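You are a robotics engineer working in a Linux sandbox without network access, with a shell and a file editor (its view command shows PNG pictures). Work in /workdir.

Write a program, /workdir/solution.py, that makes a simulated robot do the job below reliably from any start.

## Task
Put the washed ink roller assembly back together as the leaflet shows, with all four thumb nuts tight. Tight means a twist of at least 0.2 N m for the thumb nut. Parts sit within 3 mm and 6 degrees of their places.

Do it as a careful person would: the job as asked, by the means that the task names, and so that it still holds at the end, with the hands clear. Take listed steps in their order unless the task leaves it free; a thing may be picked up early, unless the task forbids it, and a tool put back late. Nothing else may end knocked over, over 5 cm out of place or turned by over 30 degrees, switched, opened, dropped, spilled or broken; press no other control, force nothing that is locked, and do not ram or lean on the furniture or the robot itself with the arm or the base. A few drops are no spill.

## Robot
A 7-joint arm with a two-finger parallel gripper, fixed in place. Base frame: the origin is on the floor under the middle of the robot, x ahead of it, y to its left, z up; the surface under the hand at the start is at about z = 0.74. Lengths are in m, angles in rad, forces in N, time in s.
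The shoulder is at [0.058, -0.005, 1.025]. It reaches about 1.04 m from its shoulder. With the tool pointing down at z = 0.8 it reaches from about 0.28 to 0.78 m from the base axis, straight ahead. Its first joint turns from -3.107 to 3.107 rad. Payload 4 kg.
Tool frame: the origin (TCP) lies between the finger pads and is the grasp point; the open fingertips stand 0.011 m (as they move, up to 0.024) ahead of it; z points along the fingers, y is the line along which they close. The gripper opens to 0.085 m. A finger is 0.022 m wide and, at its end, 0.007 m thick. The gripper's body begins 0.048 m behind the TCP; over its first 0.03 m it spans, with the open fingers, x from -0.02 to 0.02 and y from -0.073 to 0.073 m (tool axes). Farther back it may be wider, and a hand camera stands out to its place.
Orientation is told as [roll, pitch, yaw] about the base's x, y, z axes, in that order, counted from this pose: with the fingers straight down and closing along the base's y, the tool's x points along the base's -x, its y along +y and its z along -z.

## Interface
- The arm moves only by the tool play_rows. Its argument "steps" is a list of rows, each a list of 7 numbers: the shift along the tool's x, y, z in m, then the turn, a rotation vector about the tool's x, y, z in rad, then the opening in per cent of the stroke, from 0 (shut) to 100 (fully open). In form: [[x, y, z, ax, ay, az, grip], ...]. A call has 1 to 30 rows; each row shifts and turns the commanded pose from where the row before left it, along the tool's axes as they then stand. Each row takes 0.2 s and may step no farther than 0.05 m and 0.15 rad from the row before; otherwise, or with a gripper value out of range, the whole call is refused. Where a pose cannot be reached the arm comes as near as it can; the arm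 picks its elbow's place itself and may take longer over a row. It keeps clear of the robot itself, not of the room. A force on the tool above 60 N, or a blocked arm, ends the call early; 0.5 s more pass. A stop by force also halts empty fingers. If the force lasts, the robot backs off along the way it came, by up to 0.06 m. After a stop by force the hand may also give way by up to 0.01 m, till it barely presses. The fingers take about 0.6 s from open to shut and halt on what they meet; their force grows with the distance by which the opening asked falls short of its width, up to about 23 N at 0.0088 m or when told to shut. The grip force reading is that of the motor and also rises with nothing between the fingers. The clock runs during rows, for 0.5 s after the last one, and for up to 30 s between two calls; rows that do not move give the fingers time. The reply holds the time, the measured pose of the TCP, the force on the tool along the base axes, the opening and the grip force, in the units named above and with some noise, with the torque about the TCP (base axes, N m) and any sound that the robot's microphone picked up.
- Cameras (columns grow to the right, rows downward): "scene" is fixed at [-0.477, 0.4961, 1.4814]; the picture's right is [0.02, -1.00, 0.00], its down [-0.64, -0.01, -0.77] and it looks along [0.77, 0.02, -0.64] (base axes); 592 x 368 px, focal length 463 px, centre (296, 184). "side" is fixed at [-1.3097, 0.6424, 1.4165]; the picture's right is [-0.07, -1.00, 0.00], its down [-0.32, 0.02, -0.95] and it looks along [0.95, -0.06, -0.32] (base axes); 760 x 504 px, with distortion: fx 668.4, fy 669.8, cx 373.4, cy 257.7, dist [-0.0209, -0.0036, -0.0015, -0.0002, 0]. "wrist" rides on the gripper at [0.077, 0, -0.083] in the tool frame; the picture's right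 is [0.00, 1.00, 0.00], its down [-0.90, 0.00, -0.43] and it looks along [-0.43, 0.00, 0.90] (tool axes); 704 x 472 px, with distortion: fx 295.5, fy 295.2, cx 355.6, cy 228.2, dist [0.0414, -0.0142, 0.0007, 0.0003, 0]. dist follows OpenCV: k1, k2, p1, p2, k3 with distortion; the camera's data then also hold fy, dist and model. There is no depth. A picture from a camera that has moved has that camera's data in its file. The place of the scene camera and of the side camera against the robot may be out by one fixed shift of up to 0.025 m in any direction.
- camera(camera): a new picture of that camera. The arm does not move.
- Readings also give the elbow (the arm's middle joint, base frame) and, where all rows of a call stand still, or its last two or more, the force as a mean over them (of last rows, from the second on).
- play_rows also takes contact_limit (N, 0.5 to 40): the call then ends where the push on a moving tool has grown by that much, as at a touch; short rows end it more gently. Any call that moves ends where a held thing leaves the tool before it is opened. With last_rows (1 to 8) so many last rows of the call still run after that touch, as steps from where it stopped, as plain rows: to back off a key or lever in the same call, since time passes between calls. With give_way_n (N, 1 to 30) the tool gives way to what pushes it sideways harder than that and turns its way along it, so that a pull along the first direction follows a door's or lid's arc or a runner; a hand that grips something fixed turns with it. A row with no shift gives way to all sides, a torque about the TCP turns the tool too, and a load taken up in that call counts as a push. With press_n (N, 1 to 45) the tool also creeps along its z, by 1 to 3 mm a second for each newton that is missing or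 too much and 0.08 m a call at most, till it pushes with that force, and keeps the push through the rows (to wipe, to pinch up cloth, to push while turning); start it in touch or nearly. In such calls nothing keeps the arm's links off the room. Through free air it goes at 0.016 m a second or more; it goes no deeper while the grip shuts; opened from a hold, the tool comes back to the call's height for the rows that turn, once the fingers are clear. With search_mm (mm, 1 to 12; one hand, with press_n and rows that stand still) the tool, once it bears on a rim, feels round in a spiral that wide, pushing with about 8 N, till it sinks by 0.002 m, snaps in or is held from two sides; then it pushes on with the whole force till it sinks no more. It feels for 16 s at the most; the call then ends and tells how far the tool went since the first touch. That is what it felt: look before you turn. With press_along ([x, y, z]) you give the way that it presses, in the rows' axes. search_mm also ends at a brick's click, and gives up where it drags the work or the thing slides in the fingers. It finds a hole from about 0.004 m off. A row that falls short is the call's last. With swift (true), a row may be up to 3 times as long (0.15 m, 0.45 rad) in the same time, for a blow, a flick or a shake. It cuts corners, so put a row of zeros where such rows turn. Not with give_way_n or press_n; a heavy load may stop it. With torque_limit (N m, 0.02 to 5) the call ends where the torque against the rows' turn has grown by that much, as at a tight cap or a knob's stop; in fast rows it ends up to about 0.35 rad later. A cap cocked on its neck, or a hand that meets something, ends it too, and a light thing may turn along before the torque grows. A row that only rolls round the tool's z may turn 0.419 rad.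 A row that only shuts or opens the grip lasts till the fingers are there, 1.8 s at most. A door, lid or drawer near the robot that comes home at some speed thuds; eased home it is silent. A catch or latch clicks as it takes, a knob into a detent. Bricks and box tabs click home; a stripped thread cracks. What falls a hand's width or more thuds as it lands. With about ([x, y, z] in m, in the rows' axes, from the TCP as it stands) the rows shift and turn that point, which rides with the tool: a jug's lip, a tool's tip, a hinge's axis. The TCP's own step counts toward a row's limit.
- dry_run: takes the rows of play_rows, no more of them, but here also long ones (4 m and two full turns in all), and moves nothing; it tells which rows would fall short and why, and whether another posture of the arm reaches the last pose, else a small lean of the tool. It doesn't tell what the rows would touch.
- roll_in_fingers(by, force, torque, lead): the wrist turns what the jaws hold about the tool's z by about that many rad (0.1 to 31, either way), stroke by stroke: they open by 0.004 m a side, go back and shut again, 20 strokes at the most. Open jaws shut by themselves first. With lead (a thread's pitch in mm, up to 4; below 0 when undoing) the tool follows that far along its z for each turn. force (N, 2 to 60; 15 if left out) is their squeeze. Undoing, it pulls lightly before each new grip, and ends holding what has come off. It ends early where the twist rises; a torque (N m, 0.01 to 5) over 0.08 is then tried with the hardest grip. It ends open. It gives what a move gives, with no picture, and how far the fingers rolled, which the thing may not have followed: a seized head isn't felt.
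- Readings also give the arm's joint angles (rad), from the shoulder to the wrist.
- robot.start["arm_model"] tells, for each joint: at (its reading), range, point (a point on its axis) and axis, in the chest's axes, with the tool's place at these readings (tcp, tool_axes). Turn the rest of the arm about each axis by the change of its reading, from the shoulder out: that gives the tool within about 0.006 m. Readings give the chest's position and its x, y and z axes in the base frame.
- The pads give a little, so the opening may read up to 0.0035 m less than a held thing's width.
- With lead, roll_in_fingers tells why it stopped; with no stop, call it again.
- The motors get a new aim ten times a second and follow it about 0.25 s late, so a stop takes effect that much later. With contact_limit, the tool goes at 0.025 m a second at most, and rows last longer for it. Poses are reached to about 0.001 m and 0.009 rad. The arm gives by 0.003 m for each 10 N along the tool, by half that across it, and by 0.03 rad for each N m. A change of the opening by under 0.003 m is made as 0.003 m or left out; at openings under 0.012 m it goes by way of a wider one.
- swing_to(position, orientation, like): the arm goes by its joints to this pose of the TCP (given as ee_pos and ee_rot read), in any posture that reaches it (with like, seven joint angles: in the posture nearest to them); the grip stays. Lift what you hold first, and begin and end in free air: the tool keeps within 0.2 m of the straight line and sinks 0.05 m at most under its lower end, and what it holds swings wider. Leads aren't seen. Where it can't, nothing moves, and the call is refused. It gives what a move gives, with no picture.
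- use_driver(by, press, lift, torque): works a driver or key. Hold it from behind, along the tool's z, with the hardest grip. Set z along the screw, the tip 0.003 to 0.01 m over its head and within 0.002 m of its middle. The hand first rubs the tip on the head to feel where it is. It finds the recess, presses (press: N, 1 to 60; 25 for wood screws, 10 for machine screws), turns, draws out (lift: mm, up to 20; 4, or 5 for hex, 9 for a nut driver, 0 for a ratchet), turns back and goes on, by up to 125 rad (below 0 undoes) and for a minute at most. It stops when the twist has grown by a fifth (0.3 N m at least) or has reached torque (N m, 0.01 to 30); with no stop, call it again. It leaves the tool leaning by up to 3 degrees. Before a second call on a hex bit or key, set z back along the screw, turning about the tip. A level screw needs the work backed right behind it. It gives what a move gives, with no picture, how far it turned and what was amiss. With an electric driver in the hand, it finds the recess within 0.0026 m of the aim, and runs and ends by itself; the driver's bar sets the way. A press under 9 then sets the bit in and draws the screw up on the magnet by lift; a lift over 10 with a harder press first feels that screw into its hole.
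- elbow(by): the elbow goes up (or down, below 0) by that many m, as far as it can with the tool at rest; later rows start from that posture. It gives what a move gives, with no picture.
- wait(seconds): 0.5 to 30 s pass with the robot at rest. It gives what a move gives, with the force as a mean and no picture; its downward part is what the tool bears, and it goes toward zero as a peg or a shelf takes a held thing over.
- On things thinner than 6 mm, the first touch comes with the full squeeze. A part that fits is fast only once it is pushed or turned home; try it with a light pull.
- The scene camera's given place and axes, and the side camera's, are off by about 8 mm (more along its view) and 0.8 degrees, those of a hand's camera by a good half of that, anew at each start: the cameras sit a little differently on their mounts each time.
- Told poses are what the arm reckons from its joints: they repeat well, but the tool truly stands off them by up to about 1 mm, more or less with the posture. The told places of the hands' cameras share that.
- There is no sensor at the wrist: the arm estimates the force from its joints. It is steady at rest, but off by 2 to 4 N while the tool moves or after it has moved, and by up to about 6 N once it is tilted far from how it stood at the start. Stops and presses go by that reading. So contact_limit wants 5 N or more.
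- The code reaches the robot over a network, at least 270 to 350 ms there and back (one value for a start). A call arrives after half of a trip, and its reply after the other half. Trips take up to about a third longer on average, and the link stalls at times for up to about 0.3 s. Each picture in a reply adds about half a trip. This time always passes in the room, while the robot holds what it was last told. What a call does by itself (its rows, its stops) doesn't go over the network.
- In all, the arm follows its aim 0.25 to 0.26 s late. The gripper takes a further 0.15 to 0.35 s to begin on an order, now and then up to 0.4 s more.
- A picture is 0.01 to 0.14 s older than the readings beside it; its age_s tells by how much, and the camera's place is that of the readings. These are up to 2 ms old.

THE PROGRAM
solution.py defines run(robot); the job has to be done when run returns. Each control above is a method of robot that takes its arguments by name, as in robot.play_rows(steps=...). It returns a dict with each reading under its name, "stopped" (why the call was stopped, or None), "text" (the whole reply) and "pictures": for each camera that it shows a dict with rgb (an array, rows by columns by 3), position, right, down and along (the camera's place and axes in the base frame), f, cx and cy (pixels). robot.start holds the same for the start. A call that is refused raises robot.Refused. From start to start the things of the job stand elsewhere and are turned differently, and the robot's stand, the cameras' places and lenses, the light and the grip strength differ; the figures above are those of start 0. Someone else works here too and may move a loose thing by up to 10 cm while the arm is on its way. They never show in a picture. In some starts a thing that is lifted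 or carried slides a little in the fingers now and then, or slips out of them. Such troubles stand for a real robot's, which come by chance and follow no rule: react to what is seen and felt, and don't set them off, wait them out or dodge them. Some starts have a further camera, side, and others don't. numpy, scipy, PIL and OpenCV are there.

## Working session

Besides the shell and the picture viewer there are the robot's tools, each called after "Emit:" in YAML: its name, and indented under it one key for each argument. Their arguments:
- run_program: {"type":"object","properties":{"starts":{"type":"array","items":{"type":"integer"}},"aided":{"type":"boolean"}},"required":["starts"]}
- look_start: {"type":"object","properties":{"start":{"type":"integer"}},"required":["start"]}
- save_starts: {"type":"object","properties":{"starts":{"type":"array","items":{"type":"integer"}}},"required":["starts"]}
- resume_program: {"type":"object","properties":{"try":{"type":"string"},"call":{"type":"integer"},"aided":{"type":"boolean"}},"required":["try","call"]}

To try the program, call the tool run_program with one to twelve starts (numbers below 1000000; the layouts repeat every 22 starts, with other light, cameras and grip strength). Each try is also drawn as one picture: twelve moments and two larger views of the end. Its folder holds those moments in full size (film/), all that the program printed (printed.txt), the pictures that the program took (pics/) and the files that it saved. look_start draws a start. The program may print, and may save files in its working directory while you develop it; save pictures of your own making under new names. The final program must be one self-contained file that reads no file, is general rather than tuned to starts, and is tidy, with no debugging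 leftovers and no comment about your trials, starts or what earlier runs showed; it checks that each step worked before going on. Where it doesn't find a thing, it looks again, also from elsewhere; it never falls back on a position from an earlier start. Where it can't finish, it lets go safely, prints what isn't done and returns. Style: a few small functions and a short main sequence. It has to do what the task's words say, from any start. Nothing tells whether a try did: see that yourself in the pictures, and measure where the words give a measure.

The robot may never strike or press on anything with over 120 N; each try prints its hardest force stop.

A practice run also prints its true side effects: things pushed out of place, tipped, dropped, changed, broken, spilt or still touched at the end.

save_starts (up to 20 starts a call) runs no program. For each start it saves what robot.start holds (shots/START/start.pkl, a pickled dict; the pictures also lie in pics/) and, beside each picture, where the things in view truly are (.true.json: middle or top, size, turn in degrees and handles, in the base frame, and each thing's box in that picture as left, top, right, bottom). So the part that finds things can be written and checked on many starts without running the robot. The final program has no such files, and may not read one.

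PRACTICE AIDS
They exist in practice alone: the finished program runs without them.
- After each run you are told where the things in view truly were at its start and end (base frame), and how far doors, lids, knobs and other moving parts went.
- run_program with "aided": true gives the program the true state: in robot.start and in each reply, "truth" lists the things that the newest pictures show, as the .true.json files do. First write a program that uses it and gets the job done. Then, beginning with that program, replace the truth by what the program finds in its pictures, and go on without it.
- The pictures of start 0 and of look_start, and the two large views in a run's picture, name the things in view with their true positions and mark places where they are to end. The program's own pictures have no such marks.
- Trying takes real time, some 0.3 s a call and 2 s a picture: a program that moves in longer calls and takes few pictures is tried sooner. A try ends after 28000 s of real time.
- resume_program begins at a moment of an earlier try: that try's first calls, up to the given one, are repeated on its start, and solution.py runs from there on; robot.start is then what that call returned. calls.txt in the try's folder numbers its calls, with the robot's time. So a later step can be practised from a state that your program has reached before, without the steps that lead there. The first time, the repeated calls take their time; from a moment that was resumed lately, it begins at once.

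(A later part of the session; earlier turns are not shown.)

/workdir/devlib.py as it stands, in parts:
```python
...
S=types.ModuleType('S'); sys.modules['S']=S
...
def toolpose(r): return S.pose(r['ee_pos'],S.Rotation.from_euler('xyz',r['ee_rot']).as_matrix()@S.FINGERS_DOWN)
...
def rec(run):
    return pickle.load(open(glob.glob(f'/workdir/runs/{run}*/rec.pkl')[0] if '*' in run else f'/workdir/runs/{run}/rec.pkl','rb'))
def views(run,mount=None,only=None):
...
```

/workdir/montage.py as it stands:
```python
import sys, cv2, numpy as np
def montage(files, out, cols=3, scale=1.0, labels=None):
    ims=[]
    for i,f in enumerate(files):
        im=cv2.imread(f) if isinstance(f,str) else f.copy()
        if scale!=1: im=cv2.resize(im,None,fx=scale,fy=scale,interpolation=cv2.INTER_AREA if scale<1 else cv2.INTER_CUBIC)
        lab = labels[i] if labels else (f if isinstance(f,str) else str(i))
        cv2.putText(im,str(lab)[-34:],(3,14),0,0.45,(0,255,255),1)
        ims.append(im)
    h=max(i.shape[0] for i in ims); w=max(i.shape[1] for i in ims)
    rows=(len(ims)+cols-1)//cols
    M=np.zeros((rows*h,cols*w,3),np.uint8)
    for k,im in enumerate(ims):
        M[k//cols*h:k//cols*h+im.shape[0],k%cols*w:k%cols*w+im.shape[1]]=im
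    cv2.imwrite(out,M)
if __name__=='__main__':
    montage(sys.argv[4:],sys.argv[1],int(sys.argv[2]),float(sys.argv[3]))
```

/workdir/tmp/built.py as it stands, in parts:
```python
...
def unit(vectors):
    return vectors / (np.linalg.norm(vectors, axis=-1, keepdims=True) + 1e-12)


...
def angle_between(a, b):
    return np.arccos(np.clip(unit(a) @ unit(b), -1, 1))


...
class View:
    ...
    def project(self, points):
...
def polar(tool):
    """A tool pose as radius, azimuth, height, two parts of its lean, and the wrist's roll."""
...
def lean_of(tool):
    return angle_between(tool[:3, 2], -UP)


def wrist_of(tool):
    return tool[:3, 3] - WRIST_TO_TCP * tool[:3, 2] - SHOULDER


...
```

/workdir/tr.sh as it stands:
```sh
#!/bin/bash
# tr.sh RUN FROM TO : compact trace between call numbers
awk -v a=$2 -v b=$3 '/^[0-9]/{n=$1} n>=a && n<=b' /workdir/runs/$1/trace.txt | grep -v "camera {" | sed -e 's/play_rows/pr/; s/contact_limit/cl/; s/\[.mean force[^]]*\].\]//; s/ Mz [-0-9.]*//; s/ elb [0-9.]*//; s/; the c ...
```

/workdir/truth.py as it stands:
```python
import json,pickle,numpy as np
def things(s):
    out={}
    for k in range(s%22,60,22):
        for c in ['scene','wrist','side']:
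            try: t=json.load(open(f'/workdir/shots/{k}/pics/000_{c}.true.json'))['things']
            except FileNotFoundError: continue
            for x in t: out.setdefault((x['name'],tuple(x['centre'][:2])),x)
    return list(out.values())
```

```bash
cd /workdir; cat devlib.py; cat mk.py; cat t5.py
```

```text
import os
os.environ.setdefault('OMP_NUM_THREADS','1'); os.environ.setdefault('OPENBLAS_NUM_THREADS','1')
import glob,pickle,time,types,sys,numpy as np,cv2
from montage import montage
import truth
def build():
    return ''.join(open(f).read() for f in sorted(glob.glob('/workdir/src/*.py')))
S=types.ModuleType('S'); sys.modules['S']=S
open('/workdir/tmp/built.py','w').write(build())
exec(compile(build(),'/workdir/tmp/built.py','exec'),S.__dict__)
def toolpose(r): return S.pose(r['ee_pos'],S.Rotation.from_euler('xyz',r['ee_rot']).as_matrix()@S.FINGERS_DOWN)
def oldviews(run,mount=None):
    mount=np.eye(4) if mount is None else mount; out={}
    for n,r in pickle.load(open(f'/workdir/runs/{run}/log.pkl','rb')):
        if 'wrist' in r['pictures']:
            out[n]=S.View(r['pictures']['wrist'],mount,toolpose(r['last']),r['last']['opening']); out[n].rgb=r['pictures']['wrist']['rgb']
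    return out
def overlay(v,things,s=1,hand=False,crop=None):
    im=cv2.resize(np.clip(v.image,0,255).astype(np.uint8)[...,::-1],None,fx=s,fy=s,interpolation=cv2.INTER_CUBIC).copy()
    allp=[]
    for t in things:
        i=S.visible_edges(v,t.kind.shape,t.pose,[o for o in things if o is not t])
        P=v.project(S.apply(t.pose,t.kind.shape.points[i])); allp.append(P)
        for p in (P+.5)*s-.5: cv2.circle(im,(int(p[0]*8),int(p[1]*8)),5,(0,0,255),-1,cv2.LINE_AA,3)
    if hand:
        g=np.mgrid[0:472:4,0:704:4].reshape(2,-1).T[:,::-1]
        d=np.c_[cv2.undistortPoints(g[:,None].astype(float),np.array([[v.focal[0],0,v.centre[0]],[0,v.focal[1],v.centre[1]],[0,0,1]]),v.lens)[:,0],np.ones(len(g))]
        for p in g[~v.sees(S.apply(v.camera,d*0.5))]: cv2.circle(im,(int(p[0]*s),int(p[1]*s)),0,(0,255,0),-1)
    if crop is not None and len(allp[0]):
        lo=np.maximum((allp[0].min(0)-crop)*s,0).astype(int); hi=((allp[0].max(0)+crop)*s).astype(int); im=im[lo[1]:hi[1],lo[0]:hi[0]]
    return im[::-1,::-1].copy()
def yaw(T): return np.degrees(np.arctan2(T[1,0],T[0,0]))
K={k.name:k for k in S.KINDS}
import functools
@functools.lru_cache(None)
def rec(run):
    return pickle.load(open(glob.glob(f'/workdir/runs/{run}*/rec.pkl')[0] if '*' in run else f'/workdir/runs/{run}/rec.pkl','rb'))
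def views(run,mount=None,only=None):
    R=rec(run); mount=mount_of(run) if mount is None else mount; out={}; last=R['start']
    for n,(name,kw,r) in enumerate(R['calls'],1):
        if isinstance(r,str): continue
        if 'ee_pos' in r: last=r
        if name=='camera' and kw['camera']=='wrist' and (only is None or n in only):
            p=dict(r['pictures']['wrist']); p['rgb']=cv2.imread(picfiles(run)[n])[...,::-1]
            out[n]=S.View(p,mount,last['opening']); out[n].rgb=p['rgb']; out[n].truth=r.get('truth')
    return out
def mount_of(run):
    R=rec(run); m=S.Mount(R['start']['pictures']['wrist'],toolpose(R['start'])); m.true=m.told@R['mount']; return m
def mk_things(run,lst):
    sh=np.eye(4) if rec(run).get('fixed') else mount_of(run).shift
    sh=S.pose(sh[:3,3]*(1,1,0))
    return [S.Thing(K[n],sh@p,s) for n,p,s in lst]
def things_of(run): return mk_things(run,rec(run)['things'])
def show(run,ns,out='/workdir/tmp/a.png',cols=3,scale=.75):
    montage([cv2.imread(picfiles(run)[n])[::-1,::-1].copy() for n in ns],out,cols,scale,list(ns))

import functools
@functools.lru_cache(None)
def picfiles(run):
    fs=sorted(glob.glob(f'/workdir/runs/{run}/pics/*_wrist.png'),key=lambda f:int(os.path.basename(f).split('_')[0]))[1:]
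    ns=[n for n,(name,kw,r) in enumerate(rec(run)['calls'],1) if name=='camera' and kw['camera']=='wrist']
    return dict(zip(ns,fs))
import sys,glob
s=''.join(open(f).read() for f in sorted(glob.glob('/workdir/src/*.py')))
if 'final' not in sys.argv: s+=open('/workdir/dev/z_debug.py').read()
for a in sys.argv[1:]:
    if a.endswith('.py'): s+=open(a).read()
compile(s,'solution.py','exec'); open('/workdir/solution.py','w').write(s); print(len(s.split('\n')),'lines')
from devlib import *
def bench_of(run):
    b=S.Bench.__new__(S.Bench); r=rec(run)
    class R: start=r['start']
    b.__init__(R)
    ev=[e for e in r.get('events',[]) if e[0]=='step']
    b.things=mk_things(run,ev[0][3]) if ev else things_of(run); b.level=r['level']; b.mount=mount_of(run)
    b.table=S.ConvexHull(np.vstack([S.apply(t.pose,t.kind.shape.points)[:,:2] for t in b.things])).equations
    return b
class Done(Exception): pass
def fake(b,log):
    def pick(bench,t,g): b._g=(t,g); log.append('%s:%.0f'%(t.kind.name[:3],np.degrees(S.lean_of(g.tool))))
    def set_down(bench,place=None):
        t,g=b._g; log.append('[r%.2f->r%.2f tilt%.0f lean%.0f]'%(S.polar(t.pose)[0],S.polar(place)[0],np.degrees(S.tilt_of(place)),np.degrees(S.lean_of(place@S.inv(g.hold))))); t.pose=place
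    S.pick,S.set_down,S.look_for=pick,set_down,lambda *a:None
def plan_all(b):
    log=[]; fake(b,log)
    for kind,seat in S.STEPS:
        try:
            if not b.loose(kind): log.append('MISSING '+kind.name); continue
            S.take(b,kind,seat); t,g=b._g; p=S.seating(b,t,seat,g.hold)
            if p[2,3]>seat[2,3]+1e-6: log[-1]+='/h%.0f'%((p[2,3]-seat[2,3])*1000)
            t.seat=seat.copy(); b.place_frame(b.frame.pose)
            if kind is S.NUT:
                st=S.stroke_round(b,t); log[-1]+='/s%d@%.0f'%(len(st),np.degrees(S.lean_of(st[0]))); t.seat=S.raised(seat,-.006); b.place_frame(b.frame.pose)
        except S.Trouble as e:
            log.append('FAIL(%s)'%e)
            if b.loose(kind): b.loose(kind)[0].seat=seat; b.place_frame(b.frame.pose)
    print(' '.join(log))
if __name__=='__main__':
    for run in sys.argv[1:]:
        t=time.time(); print(run,end=' '); plan_all(bench_of(run)); print('   t %.1f'%(time.time()-t))
```

```bash
cd /workdir; python - <<'E'
from devlib import *
for run in ('016_start1','016_start8'):
    R=rec(run); k=0
    for n,(name,kw,r) in enumerate(R['calls'],1):
        if not isinstance(r,str) and 'out of reach' in r.get('text',''):
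            k+=1
            if k<4:
                T=toolpose(r); print(run,n,np.round(r['joint angles'],2),r['elbow'],np.round(S.polar(T),2),'wrist',np.round(S.wrist_of(T),3)); print([l for l in r['text'].split('\n') if 'reach' in l])
    print(k)
E
grep -l "out of reach" runs/*/trace.txt | wc -l; grep -h -o "(row [0-9]*: [a-zA-Z' ]*" runs/*/trace.txt | sed 's/row [0-9]*//' | sort | uniq -c
```

```text
016_start1 112 [ 1.76  0.7  -0.56  2.36  1.8   1.23 -2.54] [0.0161, 0.2649, 1.3491] [ 0.44  1.62  0.88 -0.57 -0.74 -0.33] wrist [-0.165  0.239  0.035]
["out of reach, approached as far as the arm can: row 26 (row 26: the arm would meet the robot's body; short by 0.004 m and 0.087 rad)"]
016_start1 113 [ 1.76  0.71 -0.56  2.37  1.8   1.23 -2.55] [0.0148, 0.267, 1.3471] [ 0.44  1.62  0.87 -0.57 -0.74 -0.33] wrist [-0.164  0.237  0.032]
["out of reach, approached as far as the arm can: row 1 (row 1: the arm would meet the robot's body; short by 0.025 m and 0.0 rad)"]
016_start1 114 [ 1.76  0.7  -0.56  2.37  1.8   1.23 -2.54] [0.016, 0.2661, 1.3482] [ 0.44  1.62  0.87 -0.57 -0.74 -0.33] wrist [-0.163  0.237  0.034]
["out of reach, approached as far as the arm can: row 3 (row 3: the arm would meet the robot's body; short by 0.005 m and 0.105 rad)"]
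14
016_start8 133 [ 1.93  0.87 -0.37  2.2   1.48  1.31 -3.06] [-0.047, 0.3031, 1.297] [ 0.41  1.51  0.84 -0.84 -0.57 -0.99] wrist [-0.202  0.275 -0.026]
["out of reach, approached as far as the arm can: row 27 (row 27: the arm would meet the robot's body; short by 0.014 m and 0.0 rad)"]
016_start8 134 [ 1.92  0.88 -0.37  2.2   1.48  1.3  -3.06] [-0.047, 0.3059, 1.2929] [ 0.41  1.51  0.83 -0.84 -0.56 -0.98] wrist [-0.201  0.278 -0.03 ]
["out of reach, approached as far as the arm can: row 7 (row 7: the arm would meet the robot's body; short by 0.009 m and 0.0 rad)"]
016_start8 135 [ 1.92  0.87 -0.38  2.2   1.48  1.3  -3.05] [-0.0451, 0.3029, 1.297] [ 0.41  1.51  0.83 -0.84 -0.56 -0.98] wrist [-0.201  0.277 -0.026]
["out of reach, approached as far as the arm can: row 7 (row 7: the arm would meet the robot's body; short by 0.011 m and 0.0 rad)"]
4
4
      4 (: joint 
      1 (: the arm can't take that pose from this posture
     18 (: the arm would meet the robot's body
```

```bash
cd /workdir; python - <<'E'
from devlib import *
R=rec('016_start1'); print(R['start']['arm_model'])
E
```

```text
{'at': [0.41556, 0.48119, -0.27629, 1.34984, 0.13073, 1.32837, 2.44835], 'range': [[-3.05433, 3.05433], [-2.19911, 2.19911], [-3.05433, 3.05433], [0.03491, 2.53073], [-3.05433, 3.05433], [-2.04204, 2.04204], [-3.05433, 3.05433]], 'point': [[0.06, 0.0, -0.1284], [0.0622, -0.0049, 0.0], [0.1538, 0.0286, 0.1865], [0.239, 0.0729, 0.3738], [0.3908, 0.2072, 0.3245], [0.4697, 0.273, 0.2991], [0.4696, 0.2731, 0.1316]], 'axis': [[0.0, 0.0, 1.0], [-0.4038, 0.9149, 0.0], [-0.4234, -0.1869, -0.8864], [-0.6096, 0.7826, 0.1262], [-0.7466, -0.6204, 0.2402], [-0.6391, 0.7691, -0.0003], [0.0, 0.0003, 1.0]], 'slides': [False, False, False, False, False, False, False], 'tcp': [0.4696, 0.2731, -0.0104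], 'tool_axes': [[-1.0, -0.0001, 0.0], [-0.0001, 1.0, -0.0003], [0.0, -0.0003, -1.0]]}
```

```bash
cd /workdir; ls runs/016_start1 runs/016_start1/film | head -30; grep -l "out of reach" runs/*/trace.txt; grep -h "out of reach" runs/0[01][0-5]*/trace.txt | cut -c1-330 | head
```

```text
runs/016_start1:
calls.txt
film
film.png
pics
printed.txt
rec.pkl
solution.py
trace.txt

runs/016_start1/film:
00_0s.png
01_16s.png
02_34s.png
03_54s.png
04_79s.png
05_99s.png
06_112s.png
07_170s.png
08_200s.png
09_236s.png
10_266s.png
11_309s.png
runs/011_start33/trace.txt
runs/016_start1/trace.txt
runs/016_start16/trace.txt
runs/016_start8/trace.txt
44 play_rows 1  t122 [0.4323 0.5231 0.7775] F [-1.9, 2.2, -0.9] Mz -0.01 op 76.8 q3,7 -0.21 1.17 elb 1.22  ['mean force: [-1.39, 1.94, -0.57]', "out of reach, approached as far as the arm can: row 1 (row 1: the arm can't take that pose from this posture; short by 0.0 m and 0.052 rad)"]
```

View /workdir/runs/016_start1/film.png

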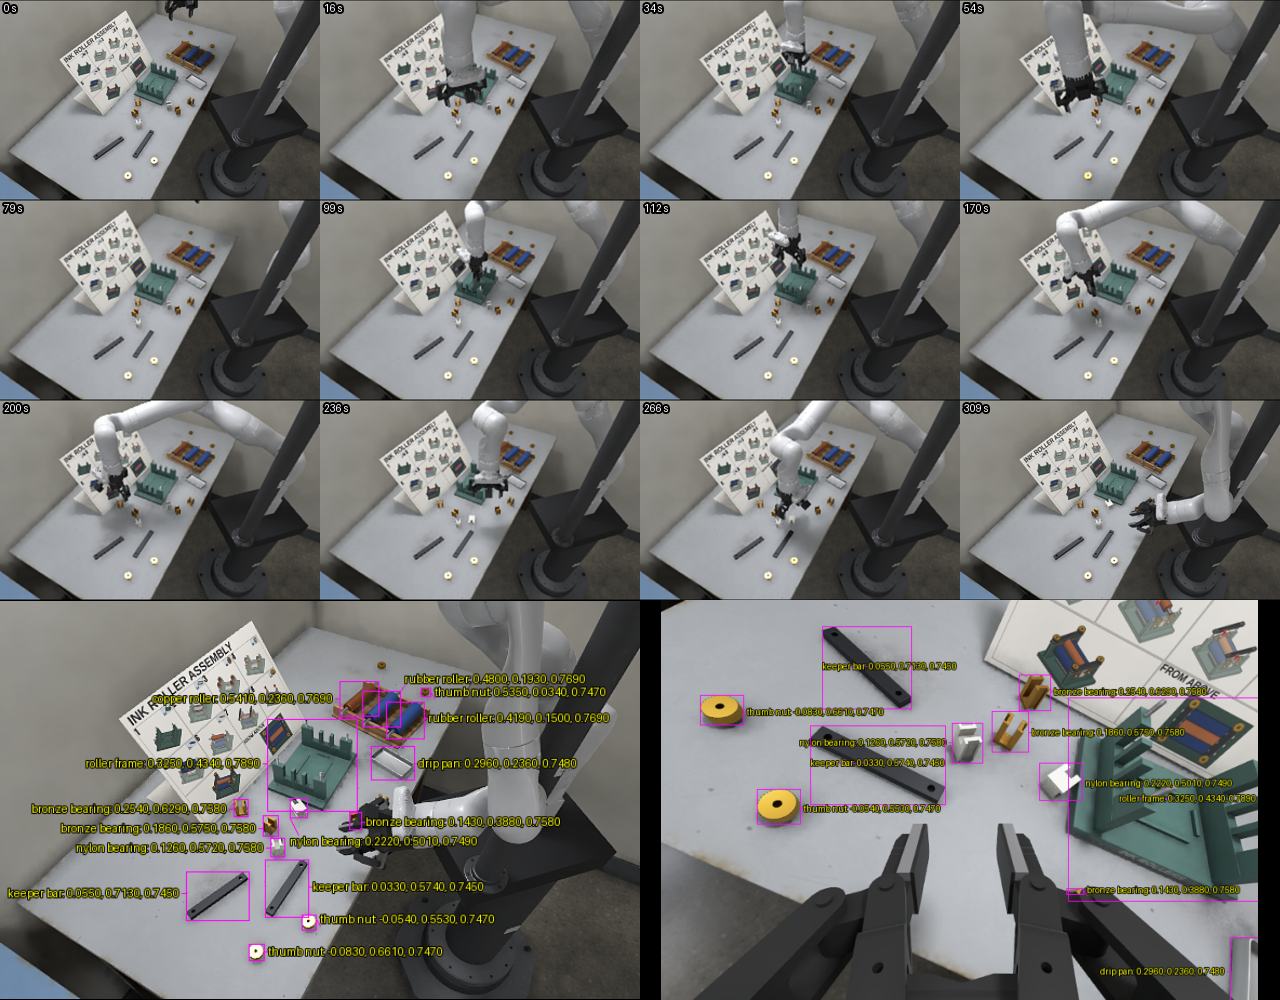

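```bash
cd /workdir; python - <<'E'
import cv2,glob
from montage import montage
fs=['start0/pics/000_side.png']+sorted(glob.glob('shots/*/pics/*side.png'))[:3]
print(fs)
montage([cv2.imread(f) for f in fs],'tmp/a.png',2,0.85,[f for f in fs])
E
```

```text
['start0/pics/000_side.png', 'shots/0/pics/000_side.png', 'shots/1/pics/000_side.png', 'shots/10/pics/000_side.png']
```

View /workdir/tmp/a.png

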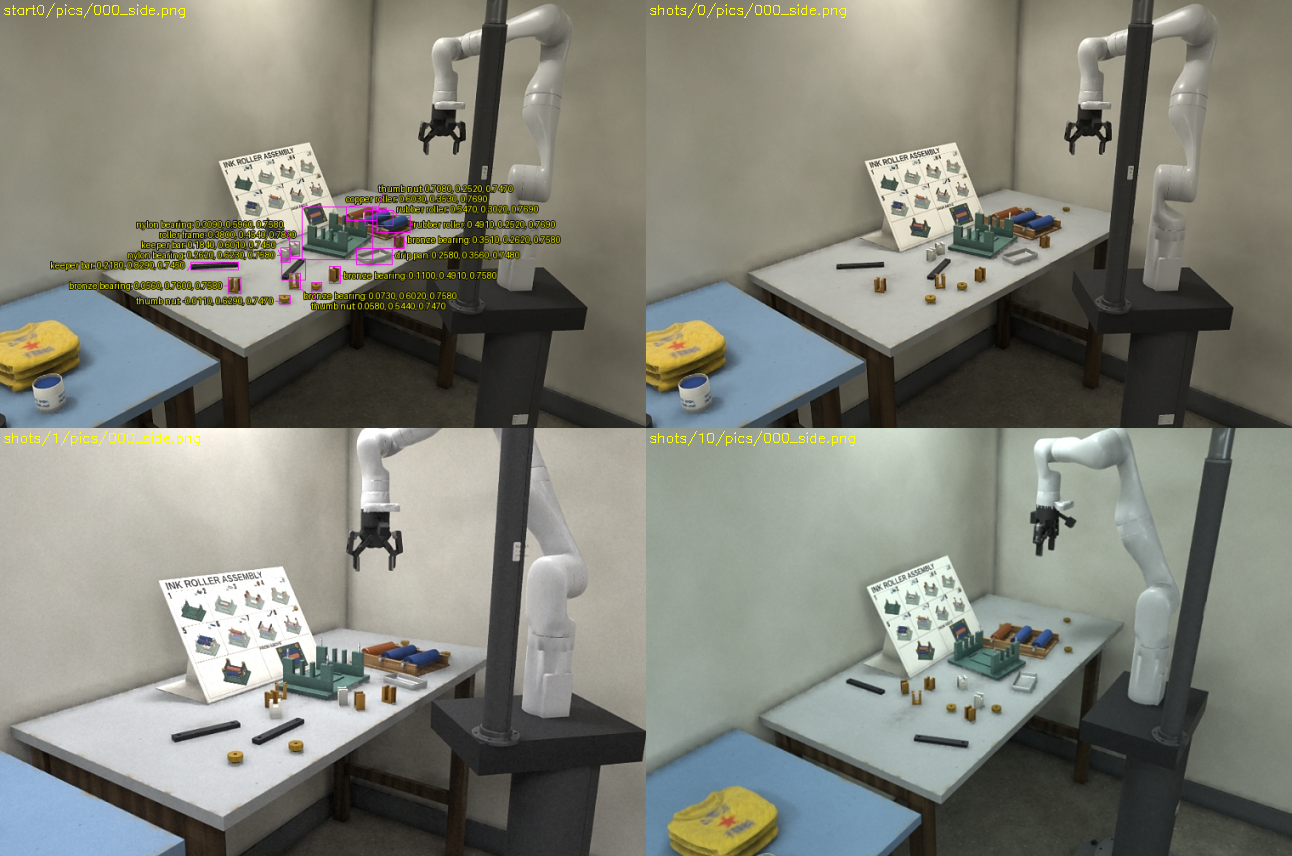

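```bash
cd /workdir; cat > t15.py <<'E'
from devlib import *
rows=[]
for f in sorted(glob.glob('runs/01[1-9]*/rec.pkl')):
    run=f.split('/')[1]
    for n,(name,kw,r) in enumerate(rec(run)['calls'],1):
        if isinstance(r,str) or 'joint angles' not in r or name=='camera' or n<3: continue
        tool=toolpose(r); wrist=S.wrist_of(tool); span,radius=np.linalg.norm(wrist),np.hypot(*wrist[:2])
        slope=np.arctan2(wrist[2],radius)-np.arccos(np.clip((S.FOREARM**2+span**2-S.UPPER_ARM**2)/(2*S.FOREARM*span),-1,1))
        fore=np.r_[S.unit(wrist[:2])*np.cos(slope),np.sin(slope)]
        x,y,_=fore@tool[:3,:3]
        q=r['joint angles']; roll=S.polar(tool)[5]
        rows.append((np.degrees(S.lean_of(tool)),roll,np.arctan2(y,x),q[6],q[2],q[4],q[5],S.angle_between(fore,tool[:3,2]),radius,q[3]))
A=np.array(rows); w=lambda a:(a+np.pi)%(2*np.pi)-np.pi
print(A[:400:60].round(2))
for lo,hi in ((0,5),(5,15),(15,25),(25,40),(40,70)):
    B=A[(A[:,0]>=lo)&(A[:,0]<hi)]
    print(lo,hi,len(B),'roll err',np.percentile(w(B[:,3]-B[:,1]),[0,2,50,98,100]).round(2),'closed',np.percentile(w(B[:,3]+B[:,2]),[0,2,50,98,100]).round(2),np.percentile(w(B[:,3]-B[:,2]),[0,2,50,98,100]).round(2),'q3',np.percentile(B[:,4],[0,50,100]).round(2))
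E
python t15.py
```

```text
[[ 0.31  1.57  1.57  1.61  0.11 -0.06  1.51  1.51  0.56  1.01]
 [ 0.18 -1.54 -1.54 -1.03  0.88 -0.55  1.02  0.9   0.44  1.77]
 [ 0.11 -1.57 -1.57 -1.18  0.7  -0.58  1.19  1.08  0.59  1.25]
 [ 1.05 -0.41 -0.42 -0.44 -0.04  0.05  1.2   1.21  0.59  1.15]
 [ 0.16  0.   -0.    0.25  0.65 -0.3   1.45  1.42  0.5   1.27]
 [ 0.11  1.26  1.26  1.18 -0.2   0.2   1.23  1.23  0.68  0.74]
 [ 0.31  1.27  1.27  1.05 -0.68  0.61  1.49  1.43  0.68  0.65]]
0 5 1686 roll err [-1.39 -0.99 -0.06  0.54  0.72] closed [-3.14 -3.05 -0.46  3.07  3.14] [-1.4  -0.99 -0.06  0.54  0.73] q3 [-1.86 -0.12  1.37]
5 15 129 roll err [-1.28 -1.09 -0.18  0.6   0.68] closed [-3.13 -2.99  0.08  3.01  3.12] [-1.51 -1.4  -0.11  0.69  0.8 ] q3 [-1.88 -0.24  0.86]
15 25 215 roll err [-1.21 -0.91 -0.07  0.25  0.43] closed [-3.05 -2.12 -0.07  1.92  3.05] [-2.85 -1.54 -0.01  0.37  0.44] q3 [-1.43 -0.02  0.46]
25 40 36 roll err [-1.07 -1.07  0.13  1.2   1.2 ] closed [-1.81 -1.79 -0.63  2.74  2.76] [-0.78 -0.78 -0.27  0.12  0.12] q3 [-1.26 -0.54  0.31]
40 70 31 roll err [-2.38 -2.38 -2.08 -0.47 -0.41] closed [-3.08 -2.99  1.09  2.95  2.97] [-0.04 -0.04  0.1   2.47  2.49] q3 [-1.43 -0.56  0.96]
```

```bash
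cd /workdir; cat >> t15.py <<'E'
np.set_printoptions(suppress=True,linewidth=150)
B=A[(A[:,0]>=25)]; print('lean roll closed q7 q3 q5 q6 bend radius q4'); _,i=np.unique(B.round(1),axis=0,return_index=True); print(B[np.sort(i)].round(2))
E
python t15.py | tail -50; ./tr.sh 016_start16 1 400 260 | grep -B3 -A1 "out of reach" | head -20
```

```text
 [31.8   0.28  0.55  0.41 -0.21 -0.02  0.61  0.62  0.68  0.78]
 [31.91  0.28  0.56  0.41 -0.21 -0.02  0.61  0.62  0.68  0.78]
 [31.8   0.28  0.53  0.4  -0.21 -0.01  0.65  0.67  0.68  0.78]
 [31.91  0.7   1.62  0.96 -0.54 -0.02  0.4   0.56  0.54  1.49]
 [32.43  0.71  1.73  1.   -0.55 -0.    0.36  0.54  0.54  1.49]
 [32.72  0.71  1.76  1.   -0.56 -0.    0.35  0.53  0.54  1.5 ]
 [32.72  0.74  1.7   1.   -0.6  -0.01  0.41  0.59  0.52  1.57]
 [56.09 -0.79 -1.78 -1.3   0.96 -0.02  0.68  0.9   0.68  0.8 ]
 [55.92 -0.75 -1.62 -1.3   0.95 -0.02  0.75  0.89  0.71  0.52]
 [55.92 -0.75 -1.6  -1.26  0.93 -0.02  0.76  0.9   0.71  0.56]
 [55.81 -0.21 -3.03 -0.77  0.72  0.08 -0.65  0.76  0.4   2.04]
 [55.92 -0.21 -3.06 -0.79  0.71  0.04 -0.7   0.82  0.4   2.02]
 [55.98 -0.2  -3.07 -0.79  0.71  0.05 -0.72  0.83  0.4   2.03]
 [56.04 -0.23 -3.09 -0.64  0.65 -0.04 -0.76  0.89  0.35  2.2 ]
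 [32.8  -1.46 -0.42 -0.7  -0.46 -0.53  0.67  0.82  0.4   1.96]
 [32.74 -1.46 -0.42 -0.7  -0.46 -0.53  0.67  0.83  0.4   1.96]
 [32.65 -1.46 -0.48 -0.73 -0.45 -0.52  0.73  0.87  0.4   1.94]
 [32.31  1.55  0.88  0.6  -0.64  1.04  1.38  1.1   0.55  1.46]
 [31.8   1.63  0.83  0.56 -0.59  1.12  1.25  0.94  0.53  1.53]
 [31.69  1.63  0.88  0.6  -0.62  1.1   1.3   0.99  0.53  1.53]
 [53.45 -0.33 -2.63 -2.54 -0.56  1.8   1.23  0.89  0.29  2.36]
 [53.52 -0.33 -2.65 -2.55 -0.56  1.8   1.23  0.89  0.29  2.37]
 [53.52 -0.33 -2.64 -2.54 -0.56  1.8   1.23  0.89  0.29  2.37]
 [53.52 -0.33 -2.88 -2.71 -0.53  1.92  1.34  0.95  0.29  2.37]
 [53.45 -0.33 -2.88 -2.71 -0.53  1.92  1.34  0.95  0.29  2.37]
 [53.45 -0.33 -2.7  -2.56 -0.68  1.83  1.35  0.9   0.29  2.37]
 [28.76 -0.5  -0.38 -0.25  0.31 -0.41  1.78  1.74  0.67  0.82]
 [28.71 -0.5  -0.38 -0.25  0.31 -0.41  1.78  1.74  0.67  0.82]
 [28.59 -0.5  -0.38 -0.26  0.31 -0.41  1.82  1.78  0.67  0.8 ]
 [33.02 -1.18 -0.24 -0.37 -0.26 -0.55  0.88  0.95  0.4   1.98]
 [32.95 -1.18 -0.29 -0.41 -0.25 -0.54  0.93  1.    0.4   1.96]
 [31.97 -1.88 -0.68 -0.86 -0.28 -0.71  0.62  0.74  0.37  2.09]
 [31.86 -1.97 -0.49 -0.77 -0.37 -0.82  0.41  0.62  0.37  2.11]
 [31.86 -1.97 -0.62 -0.84 -0.33 -0.78  0.5   0.66  0.37  2.1 ]
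 [58.27 -0.99 -3.03 -3.06 -0.37  1.48  1.31  1.03  0.34  2.2 ]
 [57.81 -0.98 -3.02 -3.06 -0.37  1.48  1.3   1.02  0.34  2.2 ]
 [58.21 -0.99 -3.02 -3.06 -0.37  1.48  1.31  1.03  0.34  2.2 ]
 [28.71  0.04  0.03 -0.23 -0.81  0.65  1.97  1.89  0.69  0.59]
 [28.59  0.04  0.03 -0.23 -0.81  0.65  1.96  1.89  0.69  0.6 ]
 [28.48  0.04  0.03 -0.22 -0.81  0.65  2.    1.93  0.69  0.57]
 [55.98  0.71 -2.9  -0.41 -1.37  2.12  0.56  1.03  0.26  2.42]
 [55.81  0.64 -2.88 -0.48 -1.36  2.28  0.69  1.08  0.28  2.35]
 [56.09  0.65 -2.95 -0.51 -1.43  2.22  0.69  1.05  0.28  2.37]
 [34.09 -0.93 -0.51 -1.29 -1.23  0.65  1.46  1.35  0.58  1.3 ]
 [34.21 -0.92 -0.49 -1.27 -1.19  0.67  1.42  1.31  0.58  1.31]
 [34.09 -0.86 -0.52 -1.21 -1.23  0.63  1.57  1.48  0.61  1.16]
 [34.09 -0.86 -0.56 -1.23 -1.26  0.58  1.65  1.58  0.61  1.12]
 [28.59 -0.16 -0.1  -0.71 -1.09  0.65  1.66  1.47  0.57  1.3 ]
 [28.48 -0.16 -0.1  -0.71 -1.09  0.65  1.66  1.47  0.57  1.3 ]
 [28.42 -0.16 -0.1  -0.71 -1.12  0.64  1.7   1.51  0.57  1.29]]
85 pr 5  t204 [0.0383 0.6256 0.8699] F [0.0, 0.1, -3.3] op 18.9 q3,7 -0.29 1.40  
86 pr 6  t206 [0.0382 0.626  0.8687] F [-0.3, 0.1, -0.3] op 18.9 q3,7 -0.05 1.43  
87 pr 1  t208 [0.0386 0.6261 0.8685] F [-0.6, 0.3, -0.1] op 29.2 q3,7 -0.05 1.42  
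88 pr 2  t209 [0.0384 0.6276 0.8731] F [0.4, 0.0, -0.3] op 29.2 q3,7 -0.05 1.43  ['out of reach, approached as far as the arm can: row 1 (row 1: joint 4, 6 at its end (1 is at the shoulder); short by 0.006 m and 0.0 rad)']
90 pr 1  t211 [0.0376 0.6254 0.8833] F [0.6, 0.5, -2.8] op 29.2 q3,7 -0.16 1.42  
--
170 pr 1  t407 [0.3105 0.7149 0.7695] F [-0.3, -1.5, -0.2] op 25.7 q3,7 -0.53 -1.16  
171 pr 4  t408 [0.3106 0.7151 0.8006] F [-1.0, -0.8, -1.5] op 25.7 q3,7 -0.54 -1.13  
172 pr 5  t410 [0.3106 0.715  0.8605] F [0.1, 1.1, -2.0] op 25.7 q3,7 -0.58 -1.07  
173 pr 6  t412 [0.3095 0.7121 0.8592] F [0.6, 1.2, -1.8] op 25.7 q3,7 -0.64 -0.73  ['out of reach, approached as far as the arm can: row 4 (row 4: joint 4 at its end (1 is at the shoulder); short by 0.001 m and 0.07 rad)']
174 pr 1  t413 [0.3097 0.7122 0.8591] F [0.4, 0.3, -1.6] op 35.6 q3,7 -0.64 -0.73  ['mean force: [0.35, 0.29, -1.79]', 'heard: thud']
--
275 pr 1  t701 [0.3115 0.545  0.7813] F [0.1, -0.9, -0.6] op 18.9 q3,7 -0.52 -0.42  
276 pr 4  t702 [0.3118 0.5449 0.8109] F [1.8, -1.1, -1.1] op 18.9 q3,7 -0.53 -0.41  
277 pr 5  t704 [0.3115 0.5445 0.8715] F [-0.3, 0.2, -1.2] op 18.9 q3,7 -0.58 -0.39  
278 pr 6  t707 [0.3105 0.5429 0.8701] F [1.0, -0.7, -2.1] op 18.9 q3,7 -0.04 -0.09  ['out of reach, approached as far as the arm can: row 6 (row 6: joint 6 at its end (1 is at the shoulder); short by 0.002 m and 0.087 rad)']
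279 pr 1  t708 [0.3106 0.5428 0.8704] F [1.0, -0.8, -1.3] op 29.2 q3,7 -0.04 -0.09  ['mean force: [1.0, -0.73, -1.54]', 'heard: thud']
280 pr 2  t710 [0.3107 0.5417 0.881 ] F [1.8, -0.6, -1.8] op 29.2 q3,7 -0.04 -0.09  ['out of reach, approached as far as the arm can: row 2 (row 2: joint 6 at its end (1 is at the shoulder); short by 0.009 m and 0.0 rad)']
   # == find_again bronze bearing(0.3021 0.5285 0.8324 y-30.1)
```

```bash
cd /workdir; cat runs/016_start8/printed.txt | cut -c1-300; awk '/^[0-9]/{n=$1} /^   #/{print n, $0}' runs/016_start8/trace.txt | grep -v "feel short\|# cal\|# frame" | cut -c1-190 | sed -n 12,120p
```

```text
bronze bearing FAILED ['the bronze bearing is not where it was', 'the bronze bearing cannot be reached', 'the bronze bearing is not where it was']
nylon bearing 72s TRUE base[-0.4 -0.2 -0.5] tool[-0.6  0.  -0.2] tilt 0 ['the arm stopped on its way: None', 'the arm stopped on its way: None', 'the arm stopped on its way: None']
nylon bearing trouble the arm stopped on its way: None
thumb nut trouble the thumb nut is not where it was
bronze bearing 774s TRUE base[-1.  -0.3  0.4] tool[-1.  -0.2 -0.4] tilt 0 ['no bronze bearing can be held as its seat needs']
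thumb nut FAILED ['no thumb nut can be held as its seat needs', 'no thumb nut can be held as its seat needs', 'no thumb nut can be held as its seat needs']
keeper bar 26s  []
drip pan 50s  []
nylon bearing trouble the nylon bearing is not where it was
things 16 clock 2918 cpu 814 rss 321
29    # see bronze bearing (0.3029 0.4727 0.7398 y124.1) d(-0.2 -0.2 -0.0)mm (0.0 -0.0 -0.2)deg match 0.65
37    # == find_again bronze bearing(0.2875 0.4623 0.8359 y124.3)
43    # find bronze bearing [] cpu 2.7
43    # find bronze bearing [] cpu 23.6
55    # find bronze bearing [('(0.4283 0.1079 0.7528 y-27.7)', 'tilt 90', 0.32)] cpu 44.8
55    # == pick bronze bearing(0.4283 0.1079 0.7528 y-27.7) lean 0
57    # see bronze bearing (0.4283 0.1079 0.7528 y-27.7) d(0.0 0.0 0.0)mm (0.0 0.0 0.0)deg match 0.08
57    # !! Trouble in pick the bronze bearing is not where it was
58    # == find_again bronze bearing(0.4283 0.1079 0.7528 y-27.7)
64    # find bronze bearing [] cpu 3.3
64    # find bronze bearing [('(0.4590 0.1501 0.7635 y165.2)', 'tilt 92', 0.4)] cpu 23.6
72    # closer bronze bearing [0.243, 0.215] tilt 92 [ 0.5  0.9 -0. ] TRUE base[-196.5  290.    -1.9] tool[303.5 175.1   2.5] tilt 48
73    # == find_again bronze bearing(0.4590 0.1501 0.7635 y165.2)
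79    # find bronze bearing [] cpu 2.8
79    # find bronze bearing [] cpu 20.3
91    # find bronze bearing [('(0.4314 0.1056 0.7528 y-29.8)', 'tilt 90', 0.4)] cpu 27.2
91    # == pick bronze bearing(0.4314 0.1056 0.7528 y-29.8) lean 0
94    # see bronze bearing (0.4314 0.1056 0.7528 y-29.8) d(-0.0 0.0 0.0)mm (0.0 0.0 0.0)deg match 0.25
94    # !! Trouble in pick the bronze bearing is not where it was
95    # == find_again bronze bearing(0.4314 0.1056 0.7528 y-29.8)
102    # find bronze bearing [] cpu 2.8
102    # find bronze bearing [] cpu 19.6
102    # == pick nylon bearing(0.1335 0.3704 0.7398 y105.2) lean 0
104    # see nylon bearing (0.1336 0.3701 0.7398 y105.5) d(-0.4 -0.1 -0.0)mm (0.0 -0.0 0.2)deg match 0.70
112    # == find_again nylon bearing(0.1123 0.3767 0.8363 y97.4)
118    # find nylon bearing [('(0.0871 0.4112 0.7493 y131.1)', 'tilt 90', 0.57)] cpu 2.7
126    # closer nylon bearing [0.598, 0.45] tilt 90 [ 0.9 -0.5 -0. ] TRUE base[ 0.2 -0.6 -0.3] tool[ 0.2 -0.6  0.3] tilt 90
126    # == pick nylon bearing(0.0872 0.4115 0.7493 y-46.1) lean 32
129    # see nylon bearing (0.0872 0.4111 0.7493 y-46.0) d(-0.0 0.4 0.2)mm (0.2 0.0 -0.0)deg match 0.61
132    # == set_down 
133    # !! Trouble in set_down the arm stopped on its way: None
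133    # == set_down
134    # !! Trouble in set_down the arm stopped on its way: None
134    # == set_down
135    # !! Trouble in set_down the arm stopped on its way: None
136    # == set_down
137    # !! Trouble in set_down the arm stopped on its way: None
137    # == pick thumb nut(0.2534 0.4510 0.7398 y-0.0) lean 0
139    # see thumb nut (0.2534 0.4510 0.7398 y-0.0) d(0.0 0.0 0.0)mm (0.0 0.0 0.0)deg match 0.14
139    # !! Trouble in pick the thumb nut is not where it was
140    # == find_again thumb nut(0.2534 0.4510 0.7398 y-0.0)
146    # find thumb nut [] cpu 0.7
146    # find thumb nut [] cpu 5.6
146    # == pick bronze bearing(0.0917 0.5418 0.7398 y-1.6) lean 0
148    # see bronze bearing (0.0919 0.5420 0.7398 y-1.0) d(0.2 0.2 -0.0)mm (-0.0 0.0 0.6)deg match 0.73
156    # == find_again bronze bearing(0.0918 0.5223 0.8354 y-1.3)
162    # find bronze bearing [('(0.0909 0.5044 0.7528 y-1.9)', 'tilt 90', 0.7)] cpu 3.0
162    # find bronze bearing [] cpu 19.9
170    # closer bronze bearing [0.657, 0.608] tilt 90 [-0. -1. -0.] TRUE base[-0.4 -0.2  0.2] tool[ 0.4  0.1 -0.2] tilt 90
170    # == pick bronze bearing(0.0910 0.5042 0.7528 y-2.1) lean 10
172    # see bronze bearing (0.0911 0.5040 0.7528 y-1.7) d(0.1 -0.0 0.1)mm (0.0 0.4 0.0)deg match 0.60
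175    # == set_down 
177    # held bronze bearing shift (-0.1 0.4 0.5) turn 0.0 match 0.56 TRUE base[-0.5 -0.8  0.4] tool[-0.4 -0.8 -0.4] tilt 90
181    # == find_again bronze bearing(0.0962 0.4638 0.7523 y30.2)
187    # find bronze bearing [('(0.0959 0.4636 0.7528 y29.9)', 'tilt 90', 0.63)] cpu 3.0
187    # find bronze bearing [] cpu 20.6
195    # closer bronze bearing [0.611, 0.611] tilt 90 [-0.5  0.9 -0. ] TRUE base[-0.1 -0.2  0.2] tool[ 0.2 -0.1 -0.2] tilt 90
195    # == pick bronze bearing(0.1140 0.4326 0.7528 y29.8) lean 0
198    # see bronze bearing (0.1143 0.4324 0.7528 y30.2) d(0.1 0.0 -0.3)mm (-0.0 -0.4 0.0)deg match 0.60
201    # == set_down 
204    # held bronze bearing shift (-0.0 0.5 0.3) turn -0.0 match 0.51 TRUE base[ 0.6 -1.   0.7] tool[ 0.  -1.2 -0.7] tilt 90
208    # == find_again bronze bearing(0.0958 0.4636 0.7525 y-150.0)
214    # find bronze bearing [('(0.1141 0.4326 0.7528 y29.8)', 'tilt 90', 0.64)] cpu 3.0
214    # find bronze bearing [] cpu 19.9
222    # closer bronze bearing [0.63, 0.554] tilt 90 [-0.5  0.9 -0. ] TRUE base[-0.3 -0.2  0.2] tool[ 0.4 -0.  -0.2] tilt 90
222    # == pick bronze bearing(0.1143 0.4326 0.7528 y29.9) lean 0
225    # see bronze bearing (0.1145 0.4327 0.7528 y30.1) d(0.2 0.0 -0.1)mm (-0.0 -0.2 0.0)deg match 0.62
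228    # == set_down 
231    # held bronze bearing shift (-0.0 0.1 -0.0) turn -0.0 match 0.59 TRUE base[ 0.6 -0.1  0.1] tool[-0.5 -0.4 -0.1] tilt 90
235    # == find_again bronze bearing(0.0964 0.4638 0.7528 y-149.8)
241    # find bronze bearing [('(0.0969 0.4643 0.7528 y29.9)', 'tilt 90', 0.62)] cpu 2.9
241    # find bronze bearing [] cpu 20.1
249    # closer bronze bearing [0.607, 0.613] tilt 90 [-0.5  0.9 -0. ] TRUE base[-0.2 -0.9  0.2] tool[ 0.7 -0.6 -0.2] tilt 90
249    # == pick bronze bearing(0.1153 0.4333 0.7528 y30.1) lean 0
252    # see bronze bearing (0.1153 0.4332 0.7528 y30.0) d(-0.0 0.0 -0.1)mm (-0.0 0.1 0.0)deg match 0.58
255    # == set_down 
258    # held bronze bearing shift (-0.0 0.4 0.2) turn 0.0 match 0.48 TRUE base[ 0.6 -0.8  0.6] tool[-0.1 -1.  -0.6] tilt 90
262    # == find_again bronze bearing(0.0966 0.4631 0.7527 y-150.1)
268    # find bronze bearing [('(0.1150 0.4322 0.7528 y29.8)', 'tilt 90', 0.62)] cpu 3.2
268    # find bronze bearing [] cpu 20.3
276    # closer bronze bearing [0.63, 0.557] tilt 90 [-0.5  0.9 -0. ] TRUE base[-0.1 -0.   0.2] tool[ 0.1  0.1 -0.2] tilt 90
276    # == pick bronze bearing(0.1150 0.4324 0.7528 y29.7) lean 0
279    # see bronze bearing (0.1151 0.4321 0.7528 y30.0) d(-0.0 0.0 -0.3)mm (-0.0 -0.3 0.0)deg match 0.61
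282    # == set_down 
285    # held bronze bearing shift (-0.0 0.2 0.4) turn -0.0 match 0.59 TRUE base[ 0.7 -0.5  0.7] tool[-0.4 -0.8 -0.7] tilt 90
289    # == find_again bronze bearing(0.0965 0.4636 0.7528 y-149.7)
295    # find bronze bearing [('(0.0967 0.4637 0.7528 y30.6)', 'tilt 90', 0.63)] cpu 2.9
295    # find bronze bearing [] cpu 20.2
303    # closer bronze bearing [0.617, 0.618] tilt 90 [-0.5  0.9 -0. ] TRUE base[ 0.1 -0.2  0.2] tool[ 0.  -0.2 -0.2] tilt 90
303    # == pick bronze bearing(0.1149 0.4326 0.7528 y30.2) lean 0
306    # see bronze bearing (0.1151 0.4327 0.7528 y30.7) d(0.2 0.0 0.0)mm (-0.0 -0.5 0.0)deg match 0.60
309    # == set_down 
312    # held bronze bearing shift (-0.0 0.4 0.5) turn -0.0 match 0.51 TRUE base[-0.  -0.7  1.1] tool[ 0.4 -0.6 -1.1] tilt 90
316    # == find_again bronze bearing(0.0965 0.4628 0.7524 y-150.0)
322    # find bronze bearing [('(0.1144 0.4318 0.7528 y29.9)', 'tilt 90', 0.63)] cpu 3.2
322    # find bronze bearing [] cpu 21.6
330    # closer bronze bearing [0.651, 0.563] tilt 90 [-0.5  0.9 -0. ] TRUE base[ 0.5 -0.4  0.2] tool[-0.2 -0.6 -0.2] tilt 90
330    # == pick bronze bearing(0.1144 0.4317 0.7528 y29.9) lean 0
333    # see bronze bearing (0.1148 0.4316 0.7528 y30.2) d(0.2 0.0 -0.3)mm (-0.0 -0.3 0.0)deg match 0.62
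336    # == set_down 
339    # held bronze bearing shift (-0.0 0.1 0.2) turn -0.0 match 0.61 TRUE base[ 0.4 -0.3  0.5] tool[-0.2 -0.4 -0.5] tilt 90
343    # == find_again bronze bearing(0.0965 0.4632 0.7529 y-150.2)
349    # find bronze bearing [('(0.0970 0.4634 0.7528 y29.8)', 'tilt 90', 0.64)] cpu 3.3
349    # find bronze bearing [] cpu 21.7
357    # closer bronze bearing [0.615, 0.612] tilt 90 [ 0.5 -0.9 -0. ] TRUE base[-0.1  0.   0.2] tool[ 0.   0.  -0.2] tilt 90
357    # == pick bronze bearing(0.0972 0.4636 0.7528 y29.6) lean 56
359    # see bronze bearing (0.0970 0.4637 0.7528 y29.8) d(-0.1 -0.0 -0.1)mm (-0.0 0.2 -0.0)deg match 0.48
362    # == set_down 
364    # held bronze bearing shift (-0.1 0.2 -0.1) turn 0.0 match 0.59 TRUE base[-0.4  0.2  0.1] tool[-0.3 -0.4  0.1] tilt 0
```

```bash
cd /workdir; python - <<'E'
from devlib import *
run='016_start8'
V=views(run,only=range(186,224))
print(list(V))
R=rec(run)
ims=[]
for n in (189,191,193,195,216,218,220,222):
    if n not in V: continue
    v=V[n]; c=v.project(np.array([[0.105,0.448,0.753]]))[0].astype(int)
    ims.append(cv2.resize(v.rgb[c[1]-55:c[1]+55,c[0]-55:c[0]+55,::-1][::-1,::-1],None,fx=3,fy=3,interpolation=cv2.INTER_CUBIC))
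montage(ims,'tmp/a.png',4,1,list(range(len(ims))))
E
awk '/^[0-9]/{n=$1} /^   #/{print n, $0}' runs/016_start8/trace.txt | grep -v "feel short\|# cal\|# frame\|cpu 5\.\|# see" | cut -c1-170 | sed -n '/^37[0-9]/,$p' | head -48
```

```text
[187, 189, 191, 193, 195, 198, 204, 210, 212, 214, 216, 218, 220, 222]
374    # find bronze bearing [('(0.1055 0.4479 0.7398 y120.0)', 'tilt 0', 0.64)] cpu 3.2
374    # find bronze bearing [] cpu 20.6
382    # closer bronze bearing [0.728, 0.67] tilt 0 [-0.  0.  1.] TRUE base[-0.3  0.   0.2] tool[ 0.2  0.2 -0.2] tilt 0
382    # == pick bronze bearing(0.1053 0.4480 0.7398 y120.2) lean 0
389    # == set_down
391    # held bronze bearing shift (-0.0 0.3 -0.0) turn 0.0 match 0.65 TRUE base[-0.2 -0.4  0.4] tool[-0.4 -0.2 -0.4] tilt 0
394    # == pick thumb nut(0.2077 0.3996 0.7398 y0.1) lean 0
404    # == find_again thumb nut(0.2010 0.3880 0.8333 y60.6)
410    # find thumb nut [('(0.1871 0.3431 0.7538 y-179.8)', 'tilt 180', 0.66), ('(0.2502 0.4510 0.7398 y0.3)', 'tilt 0', 0.52)] cpu 0.8
418    # closer thumb nut [0.698, 0.5] tilt 180 [-0.  0. -1.] TRUE base[-0.4 -0.1  0.2] tool[ 0.4  0.1 -0.2] tilt 180
427    # closer thumb nut [0.466, 0.258] tilt 0 [0. 0. 1.] TRUE base[ 0.1 -0.8  0.2] tool[ 0.2 -0.8 -0.2] tilt 0
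427    # == pick thumb nut(0.1874 0.3431 0.7538 y179.9) lean 20
432    # == set_down 
434    # held thumb nut shift (0.0 0.3 -0.0) turn -0.0 match 0.61 TRUE base[-0.1 -0.   1.1] tool[ 0.3 -0.1 -1.1] tilt 180
438    # == find_again thumb nut(0.3173 0.5095 0.7534 y90.1)
444    # find thumb nut [('(0.3167 0.5093 0.7538 y178.9)', 'tilt 180', 0.69)] cpu 0.7
452    # closer thumb nut [0.681, 0.485] tilt 180 [ 0. -0. -1.] 
452    # == pick thumb nut(0.3168 0.5094 0.7538 y179.4) lean 0
457    # == set_down 
459    # held thumb nut shift (0.0 0.3 0.3) turn -0.0 match 0.55 TRUE base[ 0.2 -0.1  0.9] tool[-0.   0.2 -0.9] tilt 180
463    # == find_again thumb nut(0.3177 0.5089 0.7533 y60.0)
469    # find thumb nut [('(0.3169 0.5089 0.7538 y179.2)', 'tilt 180', 0.68)] cpu 0.7
477    # closer thumb nut [0.684, 0.51] tilt 180 [ 0.  0. -1.] 
477    # == pick thumb nut(0.3170 0.5091 0.7538 y-179.8) lean 0
482    # == set_down 
484    # held thumb nut shift (0.0 0.3 0.3) turn -0.0 match 0.57 TRUE base[-0.4 -0.5  1. ] tool[-0.6 -0.1 -1. ] tilt 180
488    # == find_again thumb nut(0.3174 0.5088 0.7535 y60.2)
494    # find thumb nut [('(0.3166 0.5092 0.7538 y179.2)', 'tilt 180', 0.66)] cpu 0.7
502    # closer thumb nut [0.675, 0.503] tilt 180 [ 0.  0. -1.] TRUE base[ 0.  -0.1  0.2] tool[ 0.  -0.1 -0.2] tilt 180
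502    # == pick thumb nut(0.3170 0.5091 0.7538 y179.8) lean 0
507    # == set_down 
509    # held thumb nut shift (-0.0 0.3 0.3) turn -0.0 match 0.55 TRUE base[ 0.1 -0.4  1.2] tool[-0.2  0.3 -1.2] tilt 180
513    # == find_again thumb nut(0.3169 0.5094 0.7534 y59.9)
519    # find thumb nut [('(0.3164 0.5100 0.7538 y179.6)', 'tilt 180', 0.68)] cpu 0.7
527    # closer thumb nut [0.685, 0.506] tilt 180 [ 0.  0. -1.] 
527    # == pick thumb nut(0.3164 0.5100 0.7538 y178.8) lean 0
532    # == set_down 
534    # held thumb nut shift (0.0 0.3 0.5) turn -0.0 match 0.56 TRUE base[ 0.1 -0.3  1.1] tool[-0.2  0.2 -1.1] tilt 179
538    # == find_again thumb nut(0.3171 0.5093 0.7534 y60.4)
544    # find thumb nut [('(0.3165 0.5093 0.7538 y178.9)', 'tilt 180', 0.69)] cpu 0.7
552    # closer thumb nut [0.67, 0.489] tilt 180 [ 0.  0. -1.] 
552    # == pick thumb nut(0.3167 0.5095 0.7538 y179.8) lean 0
557    # == set_down 
559    # held thumb nut shift (0.0 0.3 0.7) turn -0.0 match 0.56 TRUE base[ 0.5 -0.1  0.9] tool[ 0.2  0.5 -0.9] tilt 180
563    # == find_again thumb nut(0.3167 0.5095 0.7530 y60.2)
569    # find thumb nut [('(0.3164 0.5103 0.7538 y179.6)', 'tilt 180', 0.68)] cpu 0.6
577    # closer thumb nut [0.69, 0.514] tilt 180 [ 0.  0. -1.] 
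577    # == pick thumb nut(0.3165 0.5102 0.7538 y179.7) lean 0
```

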